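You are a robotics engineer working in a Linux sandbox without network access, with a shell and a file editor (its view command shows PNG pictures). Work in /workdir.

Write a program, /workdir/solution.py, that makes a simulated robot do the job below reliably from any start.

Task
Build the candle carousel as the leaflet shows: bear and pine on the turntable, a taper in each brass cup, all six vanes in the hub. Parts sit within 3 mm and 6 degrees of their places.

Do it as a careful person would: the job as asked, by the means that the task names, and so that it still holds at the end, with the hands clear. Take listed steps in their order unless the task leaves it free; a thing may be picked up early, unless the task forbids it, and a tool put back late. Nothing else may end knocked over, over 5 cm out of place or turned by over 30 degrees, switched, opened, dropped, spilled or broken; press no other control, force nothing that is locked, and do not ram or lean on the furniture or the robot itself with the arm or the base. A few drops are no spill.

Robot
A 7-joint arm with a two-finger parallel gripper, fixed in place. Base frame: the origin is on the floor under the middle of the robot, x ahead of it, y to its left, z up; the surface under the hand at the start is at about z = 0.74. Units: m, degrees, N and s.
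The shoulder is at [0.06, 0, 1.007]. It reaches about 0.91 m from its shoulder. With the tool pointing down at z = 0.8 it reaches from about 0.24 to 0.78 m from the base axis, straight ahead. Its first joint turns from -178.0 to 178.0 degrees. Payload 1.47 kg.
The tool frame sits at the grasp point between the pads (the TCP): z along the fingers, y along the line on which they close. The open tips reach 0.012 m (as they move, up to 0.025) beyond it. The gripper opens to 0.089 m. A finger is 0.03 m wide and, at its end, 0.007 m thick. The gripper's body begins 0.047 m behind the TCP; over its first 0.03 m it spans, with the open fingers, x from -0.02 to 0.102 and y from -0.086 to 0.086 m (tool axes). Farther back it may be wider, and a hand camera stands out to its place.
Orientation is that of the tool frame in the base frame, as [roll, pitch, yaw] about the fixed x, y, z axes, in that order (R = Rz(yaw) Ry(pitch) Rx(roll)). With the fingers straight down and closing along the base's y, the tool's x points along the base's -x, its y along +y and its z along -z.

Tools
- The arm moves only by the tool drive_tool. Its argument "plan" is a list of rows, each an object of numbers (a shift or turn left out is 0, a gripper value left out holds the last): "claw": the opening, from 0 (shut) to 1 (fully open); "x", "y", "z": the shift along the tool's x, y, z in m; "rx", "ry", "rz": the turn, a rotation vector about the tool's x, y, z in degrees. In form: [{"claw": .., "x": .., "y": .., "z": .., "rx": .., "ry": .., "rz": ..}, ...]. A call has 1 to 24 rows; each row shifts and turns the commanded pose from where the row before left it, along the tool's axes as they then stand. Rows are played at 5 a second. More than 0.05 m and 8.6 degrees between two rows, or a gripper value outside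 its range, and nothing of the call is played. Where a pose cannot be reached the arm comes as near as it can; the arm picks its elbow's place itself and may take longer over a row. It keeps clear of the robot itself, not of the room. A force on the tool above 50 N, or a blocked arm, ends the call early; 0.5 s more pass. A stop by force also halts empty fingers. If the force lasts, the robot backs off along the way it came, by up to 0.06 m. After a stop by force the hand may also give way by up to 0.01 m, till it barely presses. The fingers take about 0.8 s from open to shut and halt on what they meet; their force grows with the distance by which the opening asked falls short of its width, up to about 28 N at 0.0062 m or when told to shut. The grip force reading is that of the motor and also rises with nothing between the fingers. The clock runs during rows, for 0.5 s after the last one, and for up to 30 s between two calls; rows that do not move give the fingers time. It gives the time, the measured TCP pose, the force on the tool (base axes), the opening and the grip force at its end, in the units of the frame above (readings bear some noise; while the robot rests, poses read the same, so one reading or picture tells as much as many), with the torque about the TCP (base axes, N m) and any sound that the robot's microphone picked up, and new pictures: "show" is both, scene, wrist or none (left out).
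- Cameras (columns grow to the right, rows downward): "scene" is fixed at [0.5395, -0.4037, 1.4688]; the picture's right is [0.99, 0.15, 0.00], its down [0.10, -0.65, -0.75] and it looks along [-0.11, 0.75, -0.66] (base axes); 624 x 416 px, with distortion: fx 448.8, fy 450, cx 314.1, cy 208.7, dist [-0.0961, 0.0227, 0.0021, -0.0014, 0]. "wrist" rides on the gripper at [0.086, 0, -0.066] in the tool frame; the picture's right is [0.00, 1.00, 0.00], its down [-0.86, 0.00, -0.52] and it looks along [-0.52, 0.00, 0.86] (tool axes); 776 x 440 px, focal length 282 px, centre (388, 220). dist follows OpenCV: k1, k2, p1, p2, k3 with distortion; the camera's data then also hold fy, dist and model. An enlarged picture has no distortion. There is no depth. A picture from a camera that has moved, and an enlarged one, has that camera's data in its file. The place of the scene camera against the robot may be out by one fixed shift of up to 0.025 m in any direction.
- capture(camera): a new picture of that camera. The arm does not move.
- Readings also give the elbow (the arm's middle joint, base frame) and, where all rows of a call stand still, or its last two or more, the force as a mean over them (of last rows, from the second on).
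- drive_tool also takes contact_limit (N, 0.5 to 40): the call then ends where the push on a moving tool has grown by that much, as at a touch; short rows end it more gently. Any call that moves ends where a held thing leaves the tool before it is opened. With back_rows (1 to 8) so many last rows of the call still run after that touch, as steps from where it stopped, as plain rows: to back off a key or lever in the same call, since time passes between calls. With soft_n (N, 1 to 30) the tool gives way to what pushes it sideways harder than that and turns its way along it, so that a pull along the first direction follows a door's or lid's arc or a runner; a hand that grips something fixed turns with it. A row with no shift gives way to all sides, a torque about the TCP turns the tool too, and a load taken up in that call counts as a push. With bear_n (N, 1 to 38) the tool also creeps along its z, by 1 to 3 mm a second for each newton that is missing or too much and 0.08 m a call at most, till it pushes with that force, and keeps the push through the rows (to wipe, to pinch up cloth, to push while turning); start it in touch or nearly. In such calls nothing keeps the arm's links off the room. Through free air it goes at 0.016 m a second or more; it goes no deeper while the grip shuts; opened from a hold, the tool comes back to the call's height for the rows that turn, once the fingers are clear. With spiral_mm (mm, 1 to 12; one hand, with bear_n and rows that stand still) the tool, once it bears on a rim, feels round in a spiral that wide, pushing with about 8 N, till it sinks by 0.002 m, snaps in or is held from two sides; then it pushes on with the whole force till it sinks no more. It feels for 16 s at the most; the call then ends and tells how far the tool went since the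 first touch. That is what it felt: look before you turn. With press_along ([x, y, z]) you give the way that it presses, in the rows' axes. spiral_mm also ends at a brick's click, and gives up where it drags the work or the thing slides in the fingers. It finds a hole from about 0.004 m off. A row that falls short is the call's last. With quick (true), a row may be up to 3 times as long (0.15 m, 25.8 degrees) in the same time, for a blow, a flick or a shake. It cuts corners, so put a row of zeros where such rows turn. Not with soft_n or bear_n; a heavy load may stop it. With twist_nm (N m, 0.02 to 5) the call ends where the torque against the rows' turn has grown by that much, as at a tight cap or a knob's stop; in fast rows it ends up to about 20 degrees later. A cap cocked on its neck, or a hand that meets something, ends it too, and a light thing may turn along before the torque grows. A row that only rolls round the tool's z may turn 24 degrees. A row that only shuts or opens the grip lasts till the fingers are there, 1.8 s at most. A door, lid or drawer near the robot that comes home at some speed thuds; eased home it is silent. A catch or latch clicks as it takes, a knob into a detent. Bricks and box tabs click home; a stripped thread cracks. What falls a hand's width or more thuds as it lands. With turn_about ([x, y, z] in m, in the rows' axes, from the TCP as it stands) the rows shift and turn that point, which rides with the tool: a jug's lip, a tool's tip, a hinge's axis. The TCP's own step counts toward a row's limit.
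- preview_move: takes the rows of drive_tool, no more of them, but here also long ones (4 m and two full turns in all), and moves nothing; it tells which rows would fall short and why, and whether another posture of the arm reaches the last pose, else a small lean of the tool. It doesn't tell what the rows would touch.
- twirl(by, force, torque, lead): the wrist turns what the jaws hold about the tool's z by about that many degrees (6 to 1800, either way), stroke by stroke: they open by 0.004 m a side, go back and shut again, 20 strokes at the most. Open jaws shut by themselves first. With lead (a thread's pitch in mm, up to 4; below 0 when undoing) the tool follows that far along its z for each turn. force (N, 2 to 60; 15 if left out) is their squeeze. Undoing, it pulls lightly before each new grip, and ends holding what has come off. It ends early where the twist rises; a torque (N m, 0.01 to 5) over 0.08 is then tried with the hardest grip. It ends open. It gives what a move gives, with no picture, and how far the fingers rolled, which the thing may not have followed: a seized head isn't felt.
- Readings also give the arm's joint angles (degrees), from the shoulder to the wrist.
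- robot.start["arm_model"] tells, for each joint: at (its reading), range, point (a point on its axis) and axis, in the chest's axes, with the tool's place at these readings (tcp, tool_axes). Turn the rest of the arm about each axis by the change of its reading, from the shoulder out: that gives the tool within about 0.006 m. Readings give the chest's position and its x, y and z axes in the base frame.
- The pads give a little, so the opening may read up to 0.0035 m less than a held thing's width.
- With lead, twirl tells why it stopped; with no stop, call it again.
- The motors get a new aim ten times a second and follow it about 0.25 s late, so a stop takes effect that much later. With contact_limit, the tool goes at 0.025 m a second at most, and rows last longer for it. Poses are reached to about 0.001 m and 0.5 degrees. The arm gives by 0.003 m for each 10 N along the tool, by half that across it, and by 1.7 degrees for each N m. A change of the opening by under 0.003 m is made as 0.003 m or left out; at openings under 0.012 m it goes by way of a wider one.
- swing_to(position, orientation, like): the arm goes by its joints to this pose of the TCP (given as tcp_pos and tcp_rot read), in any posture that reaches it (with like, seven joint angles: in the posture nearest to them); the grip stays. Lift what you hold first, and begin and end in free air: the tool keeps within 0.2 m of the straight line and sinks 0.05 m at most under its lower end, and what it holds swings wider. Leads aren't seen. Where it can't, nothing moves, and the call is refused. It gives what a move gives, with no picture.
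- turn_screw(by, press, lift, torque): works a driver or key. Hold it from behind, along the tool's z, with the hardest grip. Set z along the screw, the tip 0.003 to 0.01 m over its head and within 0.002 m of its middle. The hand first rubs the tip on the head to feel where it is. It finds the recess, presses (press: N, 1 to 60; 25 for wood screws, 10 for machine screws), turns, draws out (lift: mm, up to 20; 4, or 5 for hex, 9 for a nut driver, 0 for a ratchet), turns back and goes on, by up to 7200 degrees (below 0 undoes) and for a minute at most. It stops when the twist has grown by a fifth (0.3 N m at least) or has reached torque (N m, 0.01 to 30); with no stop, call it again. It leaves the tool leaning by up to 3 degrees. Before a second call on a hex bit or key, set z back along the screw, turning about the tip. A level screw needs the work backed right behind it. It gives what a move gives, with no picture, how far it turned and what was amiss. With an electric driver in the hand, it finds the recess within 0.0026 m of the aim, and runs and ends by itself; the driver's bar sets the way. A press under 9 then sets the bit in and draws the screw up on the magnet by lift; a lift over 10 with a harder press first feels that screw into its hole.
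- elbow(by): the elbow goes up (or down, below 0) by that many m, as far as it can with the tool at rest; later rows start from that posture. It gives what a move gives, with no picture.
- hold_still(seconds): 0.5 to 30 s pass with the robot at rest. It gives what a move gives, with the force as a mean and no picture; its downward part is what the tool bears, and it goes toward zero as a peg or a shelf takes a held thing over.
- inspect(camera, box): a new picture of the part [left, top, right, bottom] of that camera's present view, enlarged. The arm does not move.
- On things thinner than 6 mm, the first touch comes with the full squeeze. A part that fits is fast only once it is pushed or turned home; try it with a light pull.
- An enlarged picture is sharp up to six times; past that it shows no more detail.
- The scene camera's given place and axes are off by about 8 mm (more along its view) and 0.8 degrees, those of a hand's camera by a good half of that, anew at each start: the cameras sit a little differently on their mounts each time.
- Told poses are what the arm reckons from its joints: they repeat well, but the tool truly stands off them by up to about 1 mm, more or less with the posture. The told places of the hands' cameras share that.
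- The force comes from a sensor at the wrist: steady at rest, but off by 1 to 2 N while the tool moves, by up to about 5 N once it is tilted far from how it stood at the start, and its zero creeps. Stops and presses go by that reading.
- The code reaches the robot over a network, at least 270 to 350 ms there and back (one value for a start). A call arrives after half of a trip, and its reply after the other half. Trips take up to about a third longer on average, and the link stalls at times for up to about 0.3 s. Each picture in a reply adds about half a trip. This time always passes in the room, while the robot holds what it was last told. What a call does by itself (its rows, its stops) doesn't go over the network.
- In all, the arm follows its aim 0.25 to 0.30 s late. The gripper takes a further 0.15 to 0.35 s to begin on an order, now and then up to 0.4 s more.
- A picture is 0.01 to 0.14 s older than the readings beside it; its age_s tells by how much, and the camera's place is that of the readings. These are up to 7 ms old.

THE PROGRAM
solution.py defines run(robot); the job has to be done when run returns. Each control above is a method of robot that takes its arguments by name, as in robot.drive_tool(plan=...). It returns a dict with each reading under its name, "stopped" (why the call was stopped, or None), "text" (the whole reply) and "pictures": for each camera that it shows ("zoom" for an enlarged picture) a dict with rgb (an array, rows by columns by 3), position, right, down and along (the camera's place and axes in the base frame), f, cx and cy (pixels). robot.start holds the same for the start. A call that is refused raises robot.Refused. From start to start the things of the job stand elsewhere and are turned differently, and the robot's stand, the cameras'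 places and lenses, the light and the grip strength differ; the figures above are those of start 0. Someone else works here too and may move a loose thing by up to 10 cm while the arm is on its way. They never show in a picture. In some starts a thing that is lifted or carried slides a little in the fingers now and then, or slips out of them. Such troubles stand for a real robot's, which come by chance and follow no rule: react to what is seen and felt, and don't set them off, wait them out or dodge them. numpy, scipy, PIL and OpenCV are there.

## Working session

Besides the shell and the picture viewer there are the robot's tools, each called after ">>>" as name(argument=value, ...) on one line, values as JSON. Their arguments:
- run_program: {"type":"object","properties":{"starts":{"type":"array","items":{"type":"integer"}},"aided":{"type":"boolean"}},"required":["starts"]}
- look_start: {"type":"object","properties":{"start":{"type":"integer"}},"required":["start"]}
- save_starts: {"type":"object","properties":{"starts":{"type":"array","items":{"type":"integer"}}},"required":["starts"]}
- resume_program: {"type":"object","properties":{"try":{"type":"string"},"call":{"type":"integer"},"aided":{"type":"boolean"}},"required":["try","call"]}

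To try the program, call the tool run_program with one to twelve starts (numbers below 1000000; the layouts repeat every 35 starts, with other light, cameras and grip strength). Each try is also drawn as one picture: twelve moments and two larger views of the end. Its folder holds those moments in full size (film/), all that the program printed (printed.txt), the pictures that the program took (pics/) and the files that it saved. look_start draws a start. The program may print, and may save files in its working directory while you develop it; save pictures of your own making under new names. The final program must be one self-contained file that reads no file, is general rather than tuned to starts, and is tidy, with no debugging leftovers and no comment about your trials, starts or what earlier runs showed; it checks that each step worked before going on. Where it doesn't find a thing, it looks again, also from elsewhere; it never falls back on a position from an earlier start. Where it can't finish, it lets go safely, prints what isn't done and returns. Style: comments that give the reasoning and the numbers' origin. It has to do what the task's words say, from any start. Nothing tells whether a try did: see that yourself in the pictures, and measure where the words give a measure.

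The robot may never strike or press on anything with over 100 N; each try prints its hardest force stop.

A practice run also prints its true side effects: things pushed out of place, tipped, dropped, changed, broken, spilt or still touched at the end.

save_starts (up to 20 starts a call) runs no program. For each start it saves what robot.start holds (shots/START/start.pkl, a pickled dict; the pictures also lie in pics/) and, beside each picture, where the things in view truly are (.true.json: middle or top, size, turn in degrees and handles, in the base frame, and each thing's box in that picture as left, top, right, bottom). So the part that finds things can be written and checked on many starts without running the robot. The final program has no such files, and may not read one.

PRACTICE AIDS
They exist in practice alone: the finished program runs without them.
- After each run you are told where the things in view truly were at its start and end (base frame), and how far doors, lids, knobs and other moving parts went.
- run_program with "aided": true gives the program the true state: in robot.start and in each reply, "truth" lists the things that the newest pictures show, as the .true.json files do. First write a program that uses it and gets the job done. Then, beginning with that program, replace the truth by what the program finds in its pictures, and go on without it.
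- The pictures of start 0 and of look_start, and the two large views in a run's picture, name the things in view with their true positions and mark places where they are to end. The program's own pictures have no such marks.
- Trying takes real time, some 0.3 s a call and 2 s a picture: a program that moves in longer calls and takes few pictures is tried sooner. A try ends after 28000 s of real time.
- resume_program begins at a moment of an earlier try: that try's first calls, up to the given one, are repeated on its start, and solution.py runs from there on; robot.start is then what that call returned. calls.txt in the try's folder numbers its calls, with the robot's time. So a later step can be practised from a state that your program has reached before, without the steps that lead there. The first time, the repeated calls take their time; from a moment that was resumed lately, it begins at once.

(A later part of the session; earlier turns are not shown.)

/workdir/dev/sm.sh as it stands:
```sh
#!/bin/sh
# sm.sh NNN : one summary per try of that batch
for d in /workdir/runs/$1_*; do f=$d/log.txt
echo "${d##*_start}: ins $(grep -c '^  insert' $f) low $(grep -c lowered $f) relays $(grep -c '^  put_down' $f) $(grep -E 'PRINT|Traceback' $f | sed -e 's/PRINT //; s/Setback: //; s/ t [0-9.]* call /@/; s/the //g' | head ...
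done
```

```bash
cd /workdir && cat src/80_lookout.py src/90_builder.py
```

```text
# ---------------------------------------------------------------------------
# Looking about with the hand camera
# ---------------------------------------------------------------------------

# The survey goes out and back, high enough to pass over the leaflet. For each sweep: the
# camera's distance from the shoulder, the tilt of the fingers, and the azimuths.
SURVEY_HEIGHT = 1.19
SWEEPS = ((0.57, 15, (100, 60, 25, -10, -50)), (0.72, 35, (-35, 0, 30, 60, 95)))
# Spreads of a held part's pose about the TCP: level, across the pads and down. The pads centre and
# square it and its weight may draw it down; only a knock shifts it in other ways.
IN_HAND, KNOCKED = (0.6, 0.4, 3, 1, 3, 1), (6, 1, 6, 5, 15, 5)


class Lookout:
    def __init__(self, robot, planner):
        self.robot, self.planner, self.arm, self.scene = robot, planner, planner.arm, planner.scene
        self.lens, self.surveys, self.gauge_views = Lens(), 0, []
        self.first = View(robot.start["pictures"]["wrist"], self.arm.opening, self.lens)
        self.expected_hold = None

    def picture(self, points=None):
        """A picture of the whole view, or enlarged about the points (sharp up to six times)."""
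        size = self.first.size
        low, high = 0 * size, size
        if points is not None:
            pixels = self.first.project(apply(self.first.tool @ inv(self.arm.pose), points))[0]
            low, high = np.clip([pixels.min(0), pixels.max(0)], 0, size)
        half = size / 2 * np.clip(1.2 * ((high - low) / size).max(), 1 / 6, 1)
        middle = np.clip((low + high) / 2, half, size - half)
        box = np.r_[middle - half, middle + half].round().astype(int).tolist()
        reply = self.robot.inspect(camera="wrist", box=box)
        view = View(reply["pictures"]["zoom"], self.arm.opening, self.lens)
        self.arm.correct(view.tool)
        if self.arm.load:
            view.own.append(self.arm.load.body)
        return view

    def close_ups(self, things, count, distance, earlier=(), watch=False, turned=False):
        """Add pictures of the things from new sides; with watch, a whole view goes with each."""
        views, points = list(earlier), np.vstack([thing.cloud for thing in things])
        for _ in range(count):
            self.planner.travel(*self.planner.view_point(points, things, distance, views, turned))
            if watch:
                views.append(self.picture())
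                self.watch(views[-1])
            views.append(self.picture(points))
        return views

    def watch(self, view):
        """Make sure that nothing in a whole view has been moved."""
        for thing in self.scene.things:
            if (thing.parent is None and self.scene.left_its_place(thing, view)
                    and (thing.kind is LEAFLET or self.scene.refit(thing, [view]).support < FOUND)):
                raise Setback(f"a {thing.kind.name} is no longer where it was")

    def overview(self):
        """Pictures of the whole table, each time from other places, and the carousel in them."""
        views, space = [], Space(self.scene, swept=True)
        for reach, tilt, azimuths in SWEEPS:
            for azimuth in np.add(azimuths, (0, -12, 8)[self.surveys % 3]):
                tool = pointing_down(0, tilt)
                tool = (shift(*self.planner.chain.shoulder[:2], SURVEY_HEIGHT) @ rot("z", azimuth)
                        @ shift(*((reach, 0, 0) - (tool @ MOUNT)[:3, 3])) @ tool)
                joints, room = self.planner.chain.inverse(tool)
                if room[0] > 1 and self.planner.room_at(space, joints)[0] > 0.035:
                    self.planner.travel(tool, joints[0])
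                    views.append(self.picture())
        self.surveys += 1
        if not views:
            raise Setback("there is no place to look from")
        if not self.gauge_views:
            self.lens.learn_hue(views)
            self.scene.outline = whole_table(views).table_outline()
        if not self.scene.find_base(whole_table(views)):
            raise Setback("the base is not to be seen")
        if self.gauge_views:
            self.audit()
        else:
            self.calibrate(views)
        return views

    def calibrate(self, distant):
        """Find the camera's true seat from the base, which is large and of known size."""
        base = self.scene.one(BASE)
        if not self.scene.all(LEAFLET):
            self.scene.search(LEAFLET, whole_table(distant), USUAL)
        # What else stands on the table is not known yet, so the hand keeps above the turntable's top.
        around = np.mgrid[-0.3:0.3:0.02, -0.3:0.3:0.02].reshape(2, -1).T
        self.scene.strangers = level(base.centre[:2] + around, TABLE + 0.13)
        near = self.close_ups([base], 4, 0.28, turned=True)
        for _ in range(2):
            base.put(calibrate(self.lens, BASE.shape, base.pose, near + distant))
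            found = best_fit(BASE, base.pose, near, [])
            base.put(found.pose)
        if found.support < 0.5:
            self.lens.correction = np.eye(4)
            self.scene.things.remove(base)
            raise Setback("the pictures of the base do not agree")
        self.gauge_views = near

    def calibrate_near(self):
        """From afar, a shift of the camera looks like a turn; close looks tell them apart."""
        base = self.scene.one(BASE)
        near = self.close_ups([base], 3, 0.13, turned=True)
        poses = [base.pose, fit(BASE.shape, base.pose, near, others=self.scene.bodies(base)).pose]
        # The earlier pictures only count if the base has not been moved since.
        views = near + self.gauge_views * bool(gap(*poses)[0] < 1.5 * MM)
        base.put(calibrate(self.lens, BASE.shape, poses[1], views, self.scene.bodies(base), NEARBY))

    def survey(self):
        """Find everything anew; what does not show from above is searched for from close by."""
        scene, first, top = self.scene, not self.gauge_views, whole_table(self.overview())
        scene.take_stock(top)
        scene.find_strangers(top)
        if first:
            self.calibrate_near()
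        for points, things in scene.hiding_places():
            if not scene.missing():
                break
            views = []
            for _ in range(3):
                self.planner.travel(*self.planner.view_point(points, things, 0.28, views))
                views.append(self.picture(np.vstack([points + step for step in level(circle(0.05, 4), 0)])))
            scene.search_all(TopView(views, points.mean(0), 0.2), (USUAL, ON_WOOD, FALLEN))
            scene.find_strangers(top)

    def study(self, thing):
        """Measure a thing and its neighbours from close by; gives the pictures."""
        scene, views = self.scene, self.close_ups([thing], 2, 0.19, watch=True)
        found = scene.refit(thing, views)
        if found.support < SURE:
            views = self.close_ups([thing], 1, 0.19, views)
            found = scene.refit(thing, views)
        if thing.parent and (found.support < FOUND or not thing.sits_in(thing.parent, thing.seat)):
            scene.loosen(thing)
        if not thing.parent and found.support < SURE:
            found = scene.reconsider(thing, found, TopView(views, thing.centre, 0.13))
        if found.support < FOUND:
            raise Setback(f"the {thing.kind.name} is not where it was")
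        if thing.kind is VANE and not thing.parent:
            thing.put(right_way_up(found, views, scene.bodies(thing)).pose)
        for other in scene.things:
            if (other is not thing and not other.parent and other.kind is not LEAFLET
                    and np.linalg.norm(other.centre - thing.centre) < other.kind.shape.radius + 0.08):
                scene.refit(other, views)
        scene.adopt()
        return views

    def confirm(self, thing, views):
        """Refit the thing. The newest picture must bear it out; earlier ones only add depth."""
        self.scene.refit(thing, views)
        newest = fit(thing.kind.shape, thing.pose, views[-1:], UNMOVED, NEARBY[2:], self.scene.bodies(thing))
        if newest.support < FOUND and len(views) > 1:
            del views[:-1]
            newest = self.scene.refit(thing, views)
        return newest.support > FOUND

    def check_hold(self, view):
        """Measure how the part sits in the fingers."""
        part, tool, others = self.arm.load, self.arm.pose, self.scene.bodies()
        shape, expected = part.kind.shape, tool @ self.expected_hold
        plumb = tool @ rot("y", np.degrees(np.arctan2(-tool[2, 0], -tool[2, 2])))
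        del view.own[1:]
        found = max((fit(shape, shift(*sag * MM * plumb[:3, 2]) @ expected, [view], IN_HAND, NEARBY, others,
                         plumb) for sag in (0, 3, 6)), key=merit)
        if found.seen < 0.08:
            found = Fit(expected, 1.0, 0.0)  # too little shows to know better
        if found.support < FOUND:
            knocked = max((fit(shape, tool @ rot("y", pivoted) @ self.expected_hold, [view], KNOCKED,
                               FROM_AFAR, others, plumb) for pivoted in fan(0, 12, 24)), key=merit)
            # With more freedom a fit always gains a little, so it has to gain clearly.
            if knocked.support > found.support + 0.2:
                found, self.expected_hold = knocked, inv(tool) @ knocked.pose
        if found.support < FOUND / 2:
            self.arm.wait()
            raise Setback(f"the {part.kind.name} does not sit in the fingers as it should")
        part.put(found.pose)
        view.own.append(part.body)

    def find_carousel(self):
        """Find the carousel again from above it, with a part in the hand."""
        base, view = self.scene.one(BASE), self.picture()
        self.check_hold(view)
        if self.scene.refit(base, [view]).support < 0.5:
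            self.scene.find_base(TopView([view], base.centre, 0.25))
            if self.scene.refit(base, [view]).support < 0.5:
                self.overview()
                return
        for thing in self.scene.family(base):
            if thing.kind in PLAY:
                self.scene.refit(thing, [view])

    def audit(self):
        """Look at the carousel from three sides; a part that is not in its seat is loose again."""
        base, *parts = self.scene.family(self.scene.one(BASE))
        views = self.close_ups([base, *parts], 3, 0.33)
        if self.scene.refit(base, views).support < FOUND:
            raise Setback("the base is not where it was")
        for part in parts:
            if part.parent and (self.scene.refit(part, views).support < FOUND
                                or not part.sits_in(part.parent, part.seat)):
                self.study(part)


def whole_table(views):
    """A top view of all that the arm can reach in front of it and to its sides."""
    return TopView(views, (0.4, 0.1), 0.95)


# ---------------------------------------------------------------------------
# Building
# ---------------------------------------------------------------------------

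# The force reading is off by 1 to 2 N on the move, so a touch counts from twice that.
TOUCH = 4
# Where to try (mm, along and across the camera's line of sight) if a part lands on its seat's
# rim: the tightest fit, a figure's, has 1.3 mm of play, and a picture tells least along its sight.
TRIES = ((0, 0), (0, 0), (1.3, 0), (-1.3, 0), (0, 1.3), (0, -1.3))
# Thirteen parts, some taken twice, and room for mishaps; so many rounds in vain end the work.
ROUNDS, PATIENCE = 60, 12


class Builder:
    def __init__(self, robot):
        self.arm, self.scene = Arm(robot), Scene()
        self.planner = Planner(self.arm, self.scene)
        self.lookout = Lookout(robot, self.planner)

    def build(self):
        """Work through the leaflet; after any setback, look at everything anew."""
        known, idle = False, 0
        for _ in range(ROUNDS):
            idle += 1
            if idle > PATIENCE:
                return
            try:
                if self.arm.load:
                    self.deliver(to_seat=False)
                if not known:
                    self.rise()
                    self.lookout.survey()
                    known = True
                if self.scene.undone():
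                    idle *= not self.advance(self.scene.undone()[0])
                    continue
                self.lookout.audit()
                if not self.scene.undone():
                    return
            except Setback as setback:
                print(f"Setback: {setback}.")
                known = False

    def rise(self):
        """Lift the empty hand to the survey's height, in the upright posture that plans count on."""
        arm, chain = self.arm, self.arm.chain
        if not self.scene.things:
            arm.move(shift(z=max(0, 1.1 - arm.aim[2, 3])) @ arm.aim)
        azimuth = self.planner.bearing(arm.pose[:3, 3])[0]
        tool = (shift(*chain.shoulder[:2], 1.1) @ rot("z", azimuth) @ shift(0.45)
                @ pointing_down(np.clip(-np.degrees(arm.joints[6]), -120, 120)))
        if self.scene.things:
            self.planner.travel(tool)
        else:
            arm.swing(tool, chain.inverse(tool)[0][0])
        # Nearly shut, the fingers hide the least of the picture.
        arm.grip(0.02)

    def advance(self, kind):
        """Move one part for this step. Tells whether it is now built in."""
        part = self.choose(kind)
        views = self.lookout.study(part)
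        if not part.parent:
            plan = self.planner.plan(part, to_seat=part.kind is kind)
            if plan.grasp is None:
                raise Setback(f"there is no way to take the {part.kind.name}")
            self.take(part, plan.grasp, views)
            self.deliver(to_seat=part.kind is kind)
        return part.parent is not None

    def choose(self, kind):
        """The part of this kind that is easiest to take, or else another that is in its way."""
        parts = self.scene.loose(kind)
        if not parts:
            raise Setback(f"no loose {kind.name} is to be seen")
        free = [part for part in parts if not self.scene.lying_on(part)]
        costs = [self.planner.plan(part).cost for part in free]
        if min(costs, default=np.inf) < np.inf:
            return free[np.argmin(costs)]
        others = [other for step in STEPS for other in self.scene.loose(step) if other is not parts[0]]
        tree = cKDTree(parts[0].cloud)
        near = [other for other in others if tree.query(other.cloud)[0].min() < 0.04]
        return next(iter(self.scene.lying_on(parts[0]) + near + parts))

    def take(self, part, grasp, views):
        arm, name, planned = self.arm, part.kind.name, part.pose @ grasp.tool
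        arm.grip(opened(grasp))
        self.planner.travel(hover_over(planned))
        views.append(self.lookout.picture(part.corners))
        if not self.lookout.confirm(part, views) or gap(planned, part.pose @ grasp.tool)[0] > 6 * MM:
            raise Setback(f"the {name} is not where it was")
        tool = part.pose @ grasp.tool
        arm.move(tool @ shift(z=-STANDOFF))
        arm.move(tool, 5 * MM, contact_limit=1.5 * TOUCH)
        miss = (inv(arm.pose) @ tool)[:3, 3]
        if np.linalg.norm(miss) > 2.5 * MM:
            self.give_up(tool, f"something was in the way to the {name}")
        arm.grip(0)
        if not 0.55 * grasp.width < arm.opening < grasp.width + 2.5 * MM:
            arm.grip(max(opened(grasp), arm.opening + GAP))
            self.give_up(tool, f"the fingers did not shut on the {name}")
        by_shank = part.kind is VANE and abs(grasp.tool[0, 1]) < 0.5
        hold = shift(miss[0], 0, miss[2]) @ inv(squared(grasp.tool, arm.opening) if by_shank else grasp.tool)
        # Only flat on its shank does a vane stay put in the fingers.
        part.grasp = grasp._replace(firm=abs(hold[1, 1]) > 0.99) if part.kind is VANE else grasp
        gripped, lift = arm.aim, lift_height(part)
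        self.scene.things.remove(part)
        part.parent, part.local, arm.load, self.lookout.expected_hold = arm, hold, part, hold
        if arm.move(shift(z=lift) @ gripped, 5 * MM, contact_limit=2.5 * TOUCH):
            arm.move(gripped, 3 * MM, contact_limit=TOUCH)
            self.let_go()
            self.planner.shunned.append(tool)
            raise Setback(f"the {name} is caught on something")
        self.lookout.check_hold(self.lookout.picture(part.corners))

    def give_up(self, tool, reason):
        """Draw the open hand back from a grasp, and prefer another one next time."""
        self.planner.shunned.append(tool)
        self.draw_back(tool)
        raise Setback(reason)

    def draw_back(self, tool):
        self.arm.follow([*between(self.arm.aim, tool @ shift(z=-STANDOFF), 8 * MM), hover_over(tool)])

    def let_go(self):
        part, self.arm.load = self.arm.load, None
        part.attach(None)
        self.scene.things.append(part)
        self.arm.grip(self.arm.opening + 2 * GAP)
        self.draw_back(self.arm.aim)

    def deliver(self, to_seat):
        """Bring the held part to a seat, planning anew whenever that has moved; else put it down."""
        part = self.arm.load
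        for attempt in range(6):
            goal = self.planner.plan(part, to_seat and attempt < 5).goal
            if goal is None:
                raise Setback(f"there is no place for the {part.kind.name}")
            if goal.home is None:
                return self.put_down(goal)
            if self.approach(goal):
                return self.insert(goal)

    def put_down(self, goal):
        arm, part = self.arm, self.arm.load
        self.planner.travel(shift(z=goal.rise) @ goal.pose @ inv(part.local))
        arm.move(shift(z=-MM) @ goal.pose @ inv(part.local), 2.5 * MM, contact_limit=TOUCH)
        self.let_go()
        # It now falls onto the side that is nearest to how it was held, keeping its heading.
        rest = max(part.kind.rests, key=lambda T: T[2, :3] @ part.pose[2, :3])
        rest = rot("z", heading(part.pose @ inv(rest))) @ rest
        part.put(shift(*(part.centre - apply(rest, part.kind.shape.centre))[:2], TABLE) @ rest)

    def place_of(self, goal):
        """The goal's pose as its parent now stands."""
        return goal.home[0].pose @ goal.home[1] @ goal.spin

    def over(self, goal, rise):
        """The tool pose that holds the part so high over its seat."""
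        place = self.place_of(goal)
        along_seat = min(rise, self.arm.load.kind.entry)
        return (raised(rise, goal.outward) @ shift(z=-along_seat) @ place @ shift(z=along_seat)
                @ inv(self.arm.load.local))

    def aim_at(self, goal, views):
        """Look at the part and its seat together. Tells whether both are still as planned."""
        part, parent = self.arm.load, goal.home[0]
        around = np.linalg.norm(parent.cloud - goal.pose[:3, 3], axis=1) < part.kind.shape.radius + 0.045
        views.append(self.lookout.picture(np.r_[part.corners, parent.cloud[around]]))
        before = self.over(goal, 0)
        self.lookout.check_hold(views[-1])
        return self.lookout.confirm(parent, views) and nearly(before, self.over(goal, 0))

    def approach(self, goal):
        """Come down over the seat in stages, with a look at each: someone may move the carousel.
        Tells whether the part now hangs just over its seat."""
        arm, low = self.arm, self.arm.load.kind.entry + 0.01
        rises = np.linspace(goal.rise, low, 2 + int((goal.rise - low) / 0.07))
        rises = rises[arm.chain.inverse([self.over(goal, rise) for rise in rises])[1] > 1]
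        if not len(rises):
            return False
        planned, high, views = self.over(goal, 0), self.over(goal, rises[0]), []
        self.planner.travel(high)
        self.lookout.find_carousel()
        if not (nearly(planned, self.over(goal, 0)) and nearly(high, arm.pose)):
            return False
        for rise in rises:
            blocked = rise < rises[0] and arm.move(self.over(goal, rise), 5 * MM, contact_limit=TOUCH)
            if blocked or not self.aim_at(goal, views):
                arm.move(high, 0.02)
                self.lookout.find_carousel()
                return False
        return True

    def insert(self, goal):
        """Lower the part into its seat by touch, let go, and see that it sits there."""
        arm, part, (parent, seat) = self.arm, self.arm.load, goal.home
        entry, sight = part.kind.entry, rot("z", heading(arm.pose))
        for along, across in TRIES:
            aside = shift(*apply(sight, (along * MM, across * MM, 0)))
            arm.settle(aside @ self.over(goal, entry + 3 * MM))
            # Rows of 1.5 mm go at 7.5 mm/s; a stop comes 0.25 s late, which adds about 6 N.
            down = (self.over(goal, -2 * MM) - self.over(goal, entry + 3 * MM))[:3, 3]
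            arm.move(shift(*down) @ arm.aim, 1.5 * MM, contact_limit=TOUCH)
            # On the rim, the part would stand 5.7 mm high at the least.
            if (inv(self.place_of(goal)) @ part.pose)[2, 3] < 2.8 * MM:
                break
            arm.move(self.over(goal, entry + 0.01), 4 * MM)
            if not self.aim_at(goal, []):
                arm.move(shift(z=0.02) @ arm.aim, 0.01)
                raise Setback(f"the seat of the {part.kind.name} has moved")
        else:
            self.planner.shunned.append(self.over(goal, 0))
            raise Setback(f"the {part.kind.name} does not go into its seat")
        place = self.place_of(goal)
        self.let_go()
        part.put(place)
        part.attach(parent, seat)
        views = [self.lookout.picture(np.r_[part.corners, apply(place, level(circle(0.045, 8), 0))])]
        self.scene.refit(parent, views)
        if self.scene.refit(part, views).support < 0.55 or not part.sits_in(parent, seat):
            self.lookout.study(part)

    def finish(self):
        """Leave the hand empty and clear of everything, and tell what is not done."""
        for step in (self.lower_load, self.rise):
            try:
                step()
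            except Setback as setback:
                print(f"Setback: {setback}.")
        undone = [kind.name for kind in self.scene.undone()]
        print(f"Not built in: {', '.join(undone)}." if undone else "The carousel is built.")

    def lower_load(self):
        """Put a part that is still held on the table, or at least lower it onto what is below."""
        try:
            if self.arm.load:
                self.deliver(to_seat=False)
        finally:
            if self.arm.load:
                drop = self.arm.load.corners[:, 2].min() - TABLE
                self.arm.move(shift(z=-drop) @ self.arm.aim, 3 * MM, contact_limit=TOUCH)
                self.let_go()


def nearly(A, B):
    """Whether a tool pose is so near to another that the room planned for it still holds."""
    return bool(np.all(np.less(gap(A, B), (8 * MM, 8))))


def run(robot):
    builder = Builder(robot)
    builder.build()
    builder.finish()
```

```bash
cd /workdir && dev/sm.sh 019 14
```

```text
106: ins 13 low 13 relays 1 The carousel is built.@511;
109: ins 14 low 28 relays 2 vane does not go into its seat.@504;seat of vane has moved.@680;bear is not where it was.@730;hub is not where it was.@774;a vane is no longer where it was.@815;a vane is no longer where it was.@856;a vane is no longer where it was.@899;a vane is no longer where it was.@941;a vane is no longer where it was.@977;a vane is no longer where it was.@1020;a vane is no longer where it was.@1062;a vane is no longer where it was.@1102;a vane is no longer where it was.@1145;Not built in: bear, hub, vane.@1148;
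110: ins 1 low 1 relays 1 turntable slipped out of fingers.@62;place is out of reach.@158;place is out of reach.@193;place is out of reach.@230;place is out of reach.@266;place is out of reach.@301;place is out of reach.@338;place is out of reach.@374;place is out of reach.@409;place is out of reach.@446;place is out of reach.@482;place is out of reach.@517;Not built in: bear, pine, taper, hub, vane.@519;
112: ins 11 low 14 relays 12 Not built in: vane.@719;
114: ins 12 low 19 relays 1 there is no free way for arm.@532;there is no free way for arm.@581;there is no free way for arm.@629;there is no free way for arm.@678;there is no free way for arm.@727;there is no free way for arm.@775;there is no free way for arm.@824;there is no free way for arm.@873;there is no free way for arm.@921;there is no free way for arm.@970;there is no free way for arm.@1019;there is no free way for arm.@1067;Not built in: vane.@1070;
117: ins 8 low 8 relays 3 arm fell short: force on tool passed its limit at 75 N (readings are from after stop); commanded pose is now measured one.@119;a vane is no longer where it was.@412;a vane is no longer where it was.@442;a vane is no longer where it was.@474;a vane is no longer where it was.@505;a vane is no longer where it was.@534;a vane is no longer where it was.@566;a vane is no longer where it was.@597;a vane is no longer where it was.@626;a vane is no longer where it was.@658;a vane is no longer where it was.@689;a vane is no longer where it was.@718;a vane is no longer where it was.@750;Not built in: vane.@752;
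121: ins 13 low 14 relays 4 a turntable is no longer where it was.@48;a vane holder is no longer where it was.@692;The carousel is built.@848;
127: ins 13 low 13 relays 3 bear slipped out of fingers.@131;The carousel is built.@640;
135: ins 11 low 11 relays 13 Not built in: vane.@719;
```

```bash
cd /workdir && cat dev/spy.py | head -150
```

```text
# ---- development logging ----
import pickle, traceback, time, sys
np.set_printoptions(precision=1,suppress=True,linewidth=200)
LOG=open('log.txt','w',buffering=1); STATE=dict(n=0,clock=0,truth=[],shots=[],depth=0)
def log(*a): LOG.write(' '.join(str(x) for x in a)+'\n')
def eul(T): return Rotation.from_matrix(T[:3,:3]).as_euler('xyz',degrees=True)
def ps(T): return f"{(T[:3,3]*1e3).round(1).tolist()} {eul(T).round(1).tolist()}"
TN={'vane':'carousel vane','candle block':'block','vane holder':'holder'}
def versus(kind,T):
    c=apply(T,kind.shape.centre if kind is not TAPER else (0,0,.0425)); t=[t for t in STATE['truth'] if TN.get(kind.name,kind.name) in t['name']]
    if not t: return ''
    t=min(t,key=lambda t:np.linalg.norm(c-t['centre']))
    return f"TRUTH d{(c-t['centre'])*1e3} yaw {wrap(heading(T)-t['yaw'],kind.period or 1):.0f} tilt {lean(T):.0f}/{t['tilt']}"
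class Spy:
    def __init__(s,robot): s.robot=robot; s.start=robot.start; s.Refused=robot.Refused
    def __getattr__(s,name):
        def call(**kw):
            STATE['n']+=1; n=STATE['n']
            try: r=getattr(s.robot,name)(**kw)
            except s.Refused as e:
                log(f'      #{n} {name} REFUSED {e}'); raise
            if r.get('truth'): STATE['truth']=r['truth']
            if 'tcp_pos' in r:
                STATE['clock']=r['clock']
                log(f"      #{n} {name[:5]} t{r['clock']} n{len(kw.get('plan',[]))} {r['tcp_pos']} {r['tcp_rot']} w{r['width']} F{r['wrist_force']} q{[round(x) for x in r['joint angles']]} {r['text'][:r['text'].find('clock')][:200]!r}"+(f" SOUND {r['text'][r['text'].find('sound'):][:80]!r}" if 'sound' in r['text'] else ''))
            else: log(f"      #{n} {name} {kw.get('box')}")
            return r
        return call
def trace(cls,name,before=None,after=None):
    f=getattr(cls,name)
    def g(self,*a,**k):
        t0=time.process_time(); x=before(self,*a,**k) if before else None
        r=f(self,*a,**k)
        if after: after(self,r,x,time.process_time()-t0,*a,**k)
        return r
    setattr(cls,name,g)
def dump(): pickle.dump(STATE['shots'],open('shots.pkl','wb'))
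def snapshot(self,v,x,dt,*a,**k):
    L=self.arm.load
    STATE['shots'].append(dict(n=STATE['n'],tool=v.tool,opening=self.arm.opening,lens=self.lens.correction,hue=self.lens.table_hue,told=v.told,f=v.f,centre=v.centre,outline=self.scene.outline,strangers=self.scene.strangers,
        things=[(t.kind.name,t.pose,t.parent is not None) for t in self.scene.things],load=L and (L.kind.name,L.local,self.expected_hold),truth=STATE['truth'],joints=self.arm.joints))
trace(Lookout,'picture',after=snapshot)
def refitted(self,F,T0,dt,thing,views):
    log(f"    refit {thing.kind.name} s{F.support:.2f} seen{F.seen:.1f}/{len(views)} moved {(F.pose-T0)[:3,3]*1e3} {gap(F.pose,T0)[1]:.1f}deg",
        f"misfit {thing.misfit(thing.parent.pose@thing.seat)[0]*1e3:.1f}mm {thing.misfit(thing.parent.pose@thing.seat)[1]:.1f}deg" if thing.parent else '',versus(thing.kind,F.pose),f'{dt:.1f}s')
trace(Scene,'refit',lambda s,t,v:t.pose,refitted)
trace(Scene,'reconsider',after=lambda s,F,x,dt,t,f,top:log(f"  reconsider {t.kind.name} {f.support:.2f}->{F.support:.2f} {versus(t.kind,F.pose)} {dt:.0f}s"))
trace(Scene,'search',lambda s,*a:len(s.things),lambda s,r,n,dt,kind,top,e:log(f"    search {kind.name} effort{e} +{len(s.things)-n} {dt:.0f}s",[ps(t.pose) for t in s.things[n:]]))
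def held(self,r,x,dt,view):
    L=self.arm.load; F=fit(L.kind.shape,L.pose,[type('V',(View,),{'__init__':lambda s:s.__dict__.update(view.__dict__,own=view.own[:1])})()],reaches=(),others=self.scene.bodies())
    D=L.local@inv(x); log(f"    hold {L.kind.name} s{F.support:.2f} seen{F.seen:.2f} vs expected {ps(D)} {'SLID' if x is not self.expected_hold else ''} {versus(L.kind,L.pose)}")
trace(Lookout,'check_hold',lambda s,v:s.expected_hold,held)
def planned(self,P,x,dt,part,*a,**k):
    log(f"    plan {part.kind.name} cost {P.cost:.1f} {dt:.1f}s",*(() if P.grasp is None else (f"grasp {ps(P.grasp.tool)} w{P.grasp.width*1e3:.1f}",'seat' if P.goal.home else 'TABLE',ps(P.goal.pose))))
trace(Planner,'plan',after=planned)
trace(Lookout,'calibrate',after=lambda s,r,x,dt,v:log('  calibrated',ps(s.lens.correction),s.scene.one(BASE) and versus(BASE,s.scene.one(BASE).pose)))
trace(Lookout,'calibrate_near',after=lambda s,r,x,dt:log('  calibrated near',ps(s.lens.correction)))
trace(Lookout,'survey',lambda s:log('SURVEY t',STATE['clock']),lambda s,r,x,dt:(dump(),log(f'  surveyed {dt:.0f}s missing',[k.name for k in s.scene.missing()],'strangers',len(s.scene.strangers)//10)))
trace(Lookout,'audit',lambda s:log('  AUDIT'))
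trace(Lookout,'find_carousel',lambda s:log('  find_carousel'))
trace(Lookout,'study',lambda s,t:log('  study',t.kind.name,ps(t.pose)))
trace(Builder,'advance',lambda s,k:log('STEP',k.name,'t',STATE['clock'],'call',STATE['n']),lambda s,r,x,dt,k:(dump(),log('  built' if r else '  NOT built',f'{dt:.0f}s cpu')))
for _n in ('take','approach','insert','put_down'): trace(Builder,_n,lambda s,*a,_n=_n:log('  '+_n))
def went(self,r,x,dt,goal,step=0,**k):
    if step==1.5*MM: log(f"  lowered: touched {r} short {(self.pose-goal)[:3,3]*1e3}")
trace(Arm,'move',after=went)
trace(Arm,'settle',after=lambda s,r,x,dt,g:log(f"    settled {(s.pose-g)[:3,3]*1e3} {gap(s.pose,g)[1]:.1f}deg"))
_print=print
def print(*a): log('PRINT',*a,'t',STATE['clock'],'call',STATE['n']); str(a[0]).startswith('Setback') or _print(*a)
_run=run
def run(robot):
    try: _run(Spy(robot))
    except Exception: log(traceback.format_exc()); _print('CRASH',traceback.format_exc()[-300:])
    dump()
```

```bash
cd /workdir && cat src/60_scene.py
```

```text
# ---------------------------------------------------------------------------
# What stands where
# ---------------------------------------------------------------------------

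# The share of its edges that the pictures bear out: about a quarter for a wrong pose, a half for
# a small dark thing from afar, three quarters from close by.
FOUND, SURE = 0.4, 0.65
# How a thing is searched for: by colour as it usually stands, by its edges where it lies on
# something of its own colour, and on any of its sides.
USUAL, ON_WOOD, FALLEN = range(3)
# The play of the carousel's bearings, as spreads about the seat; both spin freely.
PLAY = {TURNTABLE: (0.8, 0.8, 0.8, 0.8, 0.8, 15), HUB: (1.5, 1.5, 0.8, 2, 2, 15)}
# How far a part may be from its place, as the task gives it. A vane whose peg is home sits as
# well as it can; it droops by 4 degrees in its socket, and as much again on a tipped hub.
TOLERANCE, DROOP = (3 * MM, 6), (3 * MM, 14)


class Thing:
    """Something on the table. Once built in or held, it has a parent and rides on it."""

    def __init__(self, kind, T):
        self.kind, self.local = kind, T
        self.parent = self.seat = self.grasp = None

    @property
    def pose(self):
        return self.local if self.parent is None else self.parent.pose @ self.local

    def put(self, T):
        self.local = T if self.parent is None else inv(self.parent.pose) @ T

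    def attach(self, parent, seat=None):
        T = self.pose
        self.parent, self.seat = parent, seat
        self.put(T)

    @property
    def body(self):
        return self.kind.shape, self.pose

    @property
    def cloud(self):
        return apply(self.pose, self.kind.shape.cloud)

    @property
    def corners(self):
        return apply(self.pose, self.kind.shape.corners)

    @property
    def centre(self):
        return apply(self.pose, self.kind.shape.centre)

    @property
    def standing(self):
        return lean(self.pose) < 3 and abs(self.pose[2, 3] - TABLE) < 2.5 * MM

    def misfit(self, place):
        """Distance and angle from a place; the spin of a part on a round seat does not count."""
        change = inv(place) @ self.pose
        spin = wrap(heading(change), self.kind.period) if self.kind in (BEAR, PINE, VANE) else 0
        return np.linalg.norm(change[:3, 3]), np.hypot(lean(change), spin)

    def sits_in(self, parent, seat):
        limits = DROOP if self.kind is VANE else TOLERANCE
        return bool(np.all(np.less(self.misfit(parent.pose @ seat), limits)))


def tipping(sockets):
    """How the hub leans with vanes in these sockets. A vane's weight acts 67 mm out and the hub
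    weighs about two and a half vanes; once that turns it over the 13 mm rim of the collar, it
    leans as far as the spigot lets it."""
    pull = sum((socket[:3, 0] for socket in sockets), np.zeros(3))
    if 67 * np.linalg.norm(pull) < 13 * (2.5 + len(sockets)):
        return np.eye(4)
    towards = rot("z", np.degrees(np.arctan2(pull[1], pull[0])))
    return towards @ shift(12.5 * MM) @ rot("y", 4.5) @ shift(-13 * MM) @ inv(towards)


def share_shown(view, shape, T, others=()):
    probes = apply(T, some(shape.cloud, 30))
    return (view.shows(probes) & ~view.hidden(probes, others)).mean()


def telling_views(views, shape, T, most=5):
    """The views that show the most of the shape, and show it largest."""
    def worth(view):
        distance = np.linalg.norm(view.camera[:3, 3] - apply(T, shape.centre))
        return share_shown(view, shape, T) ** 2 * view.f / distance
    return sorted(views, key=worth, reverse=True)[:most]


def colour_share(views, shape, T, others):
    """The share of a shape's visible points that have its colours; a half if none shows."""
    index, matches = some(np.arange(len(shape.core)), 80), [np.full(10, 0.5)]
    probes = apply(T, shape.core[index])
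    for view in views:
        seen = view.shows(probes) & ~view.hidden(probes, others)
        rgb = view.rgb[tuple(view.project(probes[seen])[0][:, ::-1].round().astype(int).T)]
        matches.append(view.lens.likeness(rgb, shape.cloud_colours[index[seen]]))
    return np.concatenate(matches).mean()


def merit(found):
    return found.support * min(found.seen / 0.5, 1)


def best_fit(kind, T, views, others, sigma=STANDING, enough=1.0):
    """Fit from T and from the poses that could be mistaken for it, till one is good enough."""
    views, best = telling_views(views, kind.shape, T), Fit(T, 0.0, 0.0)
    for doubt in kind.doubts:
        best = max(best, fit(kind.shape, T @ doubt, views, sigma, others=others), key=merit)
        if best.support > (min(enough, 0.75) if kind is VANE else enough):
            break
    return right_way_up(best, views, others) if kind is VANE else best


def right_way_up(found, views, others):
    """Of a vane's fit and the same turned over, the one whose peg is borne out and not sunk in
    the table or in anything else, unless that has a hole for it."""
    def worth(rival):
        tip = apply(rival.pose, VANE.nose[None] * 0.8)
        sunk = tip[0, 2] < TABLE - MM or any(
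            shape.clearance(apply(inv(T), tip))[0] < -MM
            and not any(gap(T @ hole, rival.pose)[0] < 6 * MM for hole in SLOTS + SOCKETS) for shape, T in others)
        return merit(rival) - 0.1 * sunk + 0.01 * (rival is found)

    return max(found, fit(VANE.shape, found.pose @ TURNED_OVER, views, IN_SEAT, NEARBY, others), key=worth)


class Scene:
    def __init__(self):
        self.things, self.outline, self.strangers = [], None, np.zeros((0, 3))

    def all(self, kind):
        return [thing for thing in self.things if thing.kind is kind]

    def one(self, kind):
        return next(iter(self.all(kind)), None)

    def loose(self, kind):
        return [thing for thing in self.all(kind) if thing.parent is None]

    def children(self, parent):
        return [thing for thing in self.things if thing.parent is parent]

    def family(self, thing):
        """The thing and all that rides on it, parents first."""
        return [thing] + [kin for child in self.children(thing) for kin in self.family(child)]

    def bodies(self, *but):
        return [thing.body for thing in self.things if thing not in but]

    def missing(self):
        return [kind for kind in KINDS if len(self.all(kind)) < kind.count]

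    def undone(self):
        """The steps that lack parts, in the leaflet's order."""
        return [kind for kind in STEPS if len(self.all(kind)) - len(self.loose(kind)) < kind.count]

    def open_seats(self, kind):
        """(parent, seat) for the empty seats that the carousel so far offers this kind."""
        carrier, seats = STEPS.get(kind, (None, ()))
        return [(parent, seat) for parent in self.all(carrier) for seat in seats
                if (carrier is BASE or parent.parent)
                and not any(child.seat is seat for child in self.children(parent))]

    def adopt(self):
        """Count the loose parts that sit in a proper seat as built in."""
        for kind in STEPS:
            for part in self.loose(kind):
                for parent, seat in self.open_seats(kind):
                    if part.sits_in(parent, seat):
                        part.attach(parent, seat)

    def loosen(self, thing):
        for kin in self.family(thing):
            kin.attach(None)

    def overlaps(self, kind, T, leeway=1):
        """Whether a thing at T would run through a known one or through the table."""
        core = apply(T, some(kind.shape.core, 150))
        inside = core[:, 2] < TABLE - 2 * MM
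        for shape, other in self.bodies():
            inside |= shape.clearance(apply(inv(other), core)) < 0
        # The solids have no holes, and a taper stands in its block with a fifth of its length.
        return inside.mean() > leeway * (0.35 if kind is TAPER else 0.2)

    def swept(self):
        """Points all over the disc in which the vanes on the hub may spin."""
        return [apply(hub.pose @ spin @ SOCKETS[0], some(VANE.shape.cloud, 100))
                for hub in self.all(HUB) if self.children(hub) for spin in spins(10, 360)]

    def lying_on(self, thing):
        """The other loose parts that lie over this one."""
        cloud, covers = thing.cloud, []
        tree = cKDTree(cloud[:, :2])
        for other in self.things:
            if other is not thing and other.parent is None and other.kind in STEPS:
                distance, index = tree.query(other.cloud[:, :2])
                over = distance < 2 * MM
                if over.any() and np.median(other.cloud[over, 2] - cloud[index[over], 2]) > 0:
                    covers.append(other)
        return covers

    def left_its_place(self, thing, view):
        """Whether the picture shows bare table where a quarter or more of the thing should be."""
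        probes = apply(thing.pose, some(thing.kind.shape.core, 120))
        probes = probes[view.shows(probes) & ~view.hidden(probes, [])]
        if len(probes) < 50:
            return False
        # Bare for 3 mm around, so that a thin thing need not be placed exactly.
        pixels, depth = view.project(probes)
        bare = cv2.distanceTransform((view.colour_map("table") > 127).astype(np.uint8), cv2.DIST_L2, 3)
        return (bare[tuple(pixels[:, ::-1].round().astype(int).T)] > 3 * MM * view.f / depth).mean() > 0.25

    def refit(self, thing, views):
        """Bring a thing's pose up to date if the pictures bear it out; gives the fit."""
        kind, prior, others = thing.kind, thing.pose, self.bodies(thing)
        if thing.parent is None:
            sigma = STANDING if thing.standing else IN_SEAT if kind is TAPER and lean(prior) < 6 else FREE
        else:
            seat = thing.parent.pose @ thing.seat
            sigma = PLAY.get(kind, IN_SEAT)
            if kind in PLAY:
                vanes = [child.seat for child in self.children(thing) if child.kind is VANE]
                prior = seat @ rot("z", heading(inv(seat) @ prior)) @ tipping(vanes)
        found = fit(kind.shape, prior, telling_views(views, kind.shape, prior), sigma, NEARBY, others)
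        if found.support < SURE and (thing.parent is None or kind in PLAY):
            found = max(found, best_fit(kind, prior, views, others, sigma, SURE + 0.1),
                        key=lambda other: merit(other) + 0.04 * (other is found))
        if found.support > FOUND:
            self.turn_least(thing, found.pose, views)
        return found

    def turn_least(self, thing, T, views):
        """Put the thing at the twin of T that is nearest to its pose. The hub may have spun on by
        whole sockets, which its vanes tell."""
        def suits(twin):
            thing.put(twin)
            return min(colour_share(views, *vane.body, self.bodies(vane)) for vane in vanes)

        vanes = [child for child in self.children(thing) if child.kind is VANE]
        period, spin = thing.kind.period, heading(inv(thing.pose) @ T)
        T = T @ rot("z", (wrap(spin, period) if period else 0) - spin)
        if vanes and suits(T) < 0.4:
            twin = max((T @ spin for spin in spins(period, 360)), key=suits)
            T = twin if suits(twin) > 0.7 else T
        thing.put(T)

    def find_base(self, top):
        """Nothing else is as large and red, so its colour finds it, whatever stands on it.
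        Tells whether it did."""
        top.explain([])
        guesses = [base.pose for base in self.all(BASE)] + [T for _, T in top.search(BASE, self.outline, most=3)]
        found = max((best_fit(BASE, T, top.views, []) for T in guesses), key=merit, default=None)
        # The camera's seat is not yet known at the first look, which spoils the fit.
        if not found or (self.all(BASE) and found.support < FOUND - 0.1):
            return False
        if not self.all(BASE):
            self.things.append(Thing(BASE, found.pose))
        self.turn_least(self.one(BASE), found.pose, top.views)
        return True

    def take_stock(self, top):
        """Keep the loose things that are still in their places, and search for the rest."""
        for thing in [thing for thing in self.things if not thing.parent and thing.kind is not BASE]:
            if thing.kind is LEAFLET or self.refit(thing, top.views).support < FOUND:
                self.things.remove(thing)
        self.search_all(top, (USUAL, FALLEN))

    def find_strangers(self, top):
        top.explain(self.bodies())
        self.strangers = top.strangers(self.outline)

    def hiding_places(self):
        """Where a part may lie unseen from above, as (points, things): at anything unknown, and
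        on or beside the larger things."""
        places, unknown = [], self.strangers[self.strangers[:, 2] < TABLE + 0.025]
        unknown = unknown[np.linalg.norm(unknown[:, :2], axis=1) < 1.0]
        while len(unknown) and len(places) < 3:
            near = np.linalg.norm(unknown - unknown[0], axis=1) < 0.12
            places.append((unknown[near], []))
            unknown = unknown[~near]
        return places + [(thing.cloud, [thing]) for kind in (HOLDER, BASE, BLOCK, TURNTABLE)
                         for thing in self.loose(kind)]

    def search_all(self, top, efforts):
        for effort in efforts:
            for kind in self.missing():
                while kind in self.missing() and self.search(kind, top, effort):
                    self.adopt()

    def guesses(self, kind, top, effort):
        """Rough poses with the spreads of their priors: the seats for this kind in the kit and
        on the carousel, and then what the top view offers."""
        store, slots = STORES.get(kind, (None, ()))
        seats = [(thing, slot) for thing in self.all(store) for slot in slots] + self.open_seats(kind)
        seats = [parent.pose @ seat @ spin for parent, seat in seats
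                 for spin in (kind.doubts if kind in PLAY else [np.eye(4)])]
        rests = (0,) if effort == USUAL else range(len(kind.rests))
        heights = (0, 12 * MM, 22 * MM)[:3 if effort != USUAL and kind in STEPS else 1 + (kind is VANE)]
        top.explain(self.bodies())
        finds = [T for _, T in top.search(kind, self.outline, rests, heights, 16, effort == ON_WOOD)
                 if not self.overlaps(kind, T, 2)]
        sigma = (FREE if kind is VANE or (effort != USUAL and kind in STEPS)
                 else ON_END if kind is TAPER else STANDING)
        return ([(T, IN_SEAT) for T in seats if not self.overlaps(kind, T)]
                + [(T, sigma) for T in finds[:kind.count - len(self.all(kind)) + 2 + effort]])

    def candidates(self, kind, top, effort):
        """Fits from all guesses, the best first."""
        fits = []
        for T, sigma in self.guesses(kind, top, effort):
            if kind is LEAFLET:
                # Its print is full of false edges, and its colour alone places it well enough.
                return [Fit(T, 1.0, 1.0)]
            if sigma is IN_SEAT:
                fits.append(fit(kind.shape, T, telling_views(top.views, kind.shape, T), sigma,
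                                NEARBY, self.bodies()))
            elif not any(found.support > SURE and alike(kind, T, found.pose, 0.02, 45)
                         for found in fits):
                fits.append(best_fit(kind, T, top.views, self.bodies(), sigma))
        return sorted((found for found in fits if found.seen > 0.7), key=merit, reverse=True)

    def search(self, kind, top, effort):
        """Add what can be found of this kind. Tells whether there was anything."""
        fits, before = self.candidates(kind, top, effort), len(self.things)
        # Pale wood has strong edges all over, so a vane has to do better than other things.
        # Doubtful finds wait until the sure ones have explained their part of the pictures.
        least = SURE if effort == ON_WOOD else FOUND + 0.12 * (kind is VANE or effort == FALLEN)
        least = max([least] + [found.support - 0.15 for found in fits])
        for found in fits:
            if found.support > least and kind in self.missing() and not self.overlaps(kind, found.pose):
                self.things.append(Thing(kind, found.pose))
        return len(self.things) > before

    def reconsider(self, thing, found, top):
        """Search afresh for a thing whose fit is doubtful, and keep the best pose."""
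        self.things.remove(thing)
        for effort in (FALLEN, ON_WOOD):
            if found.support < SURE:
                rivals = [rival for rival in self.candidates(thing.kind, top, effort)
                          if not self.overlaps(thing.kind, rival.pose)]
                found = max([found, *rivals], key=merit)
        if found.support > FOUND:
            thing.put(found.pose)
            self.things.append(thing)
        return found
```

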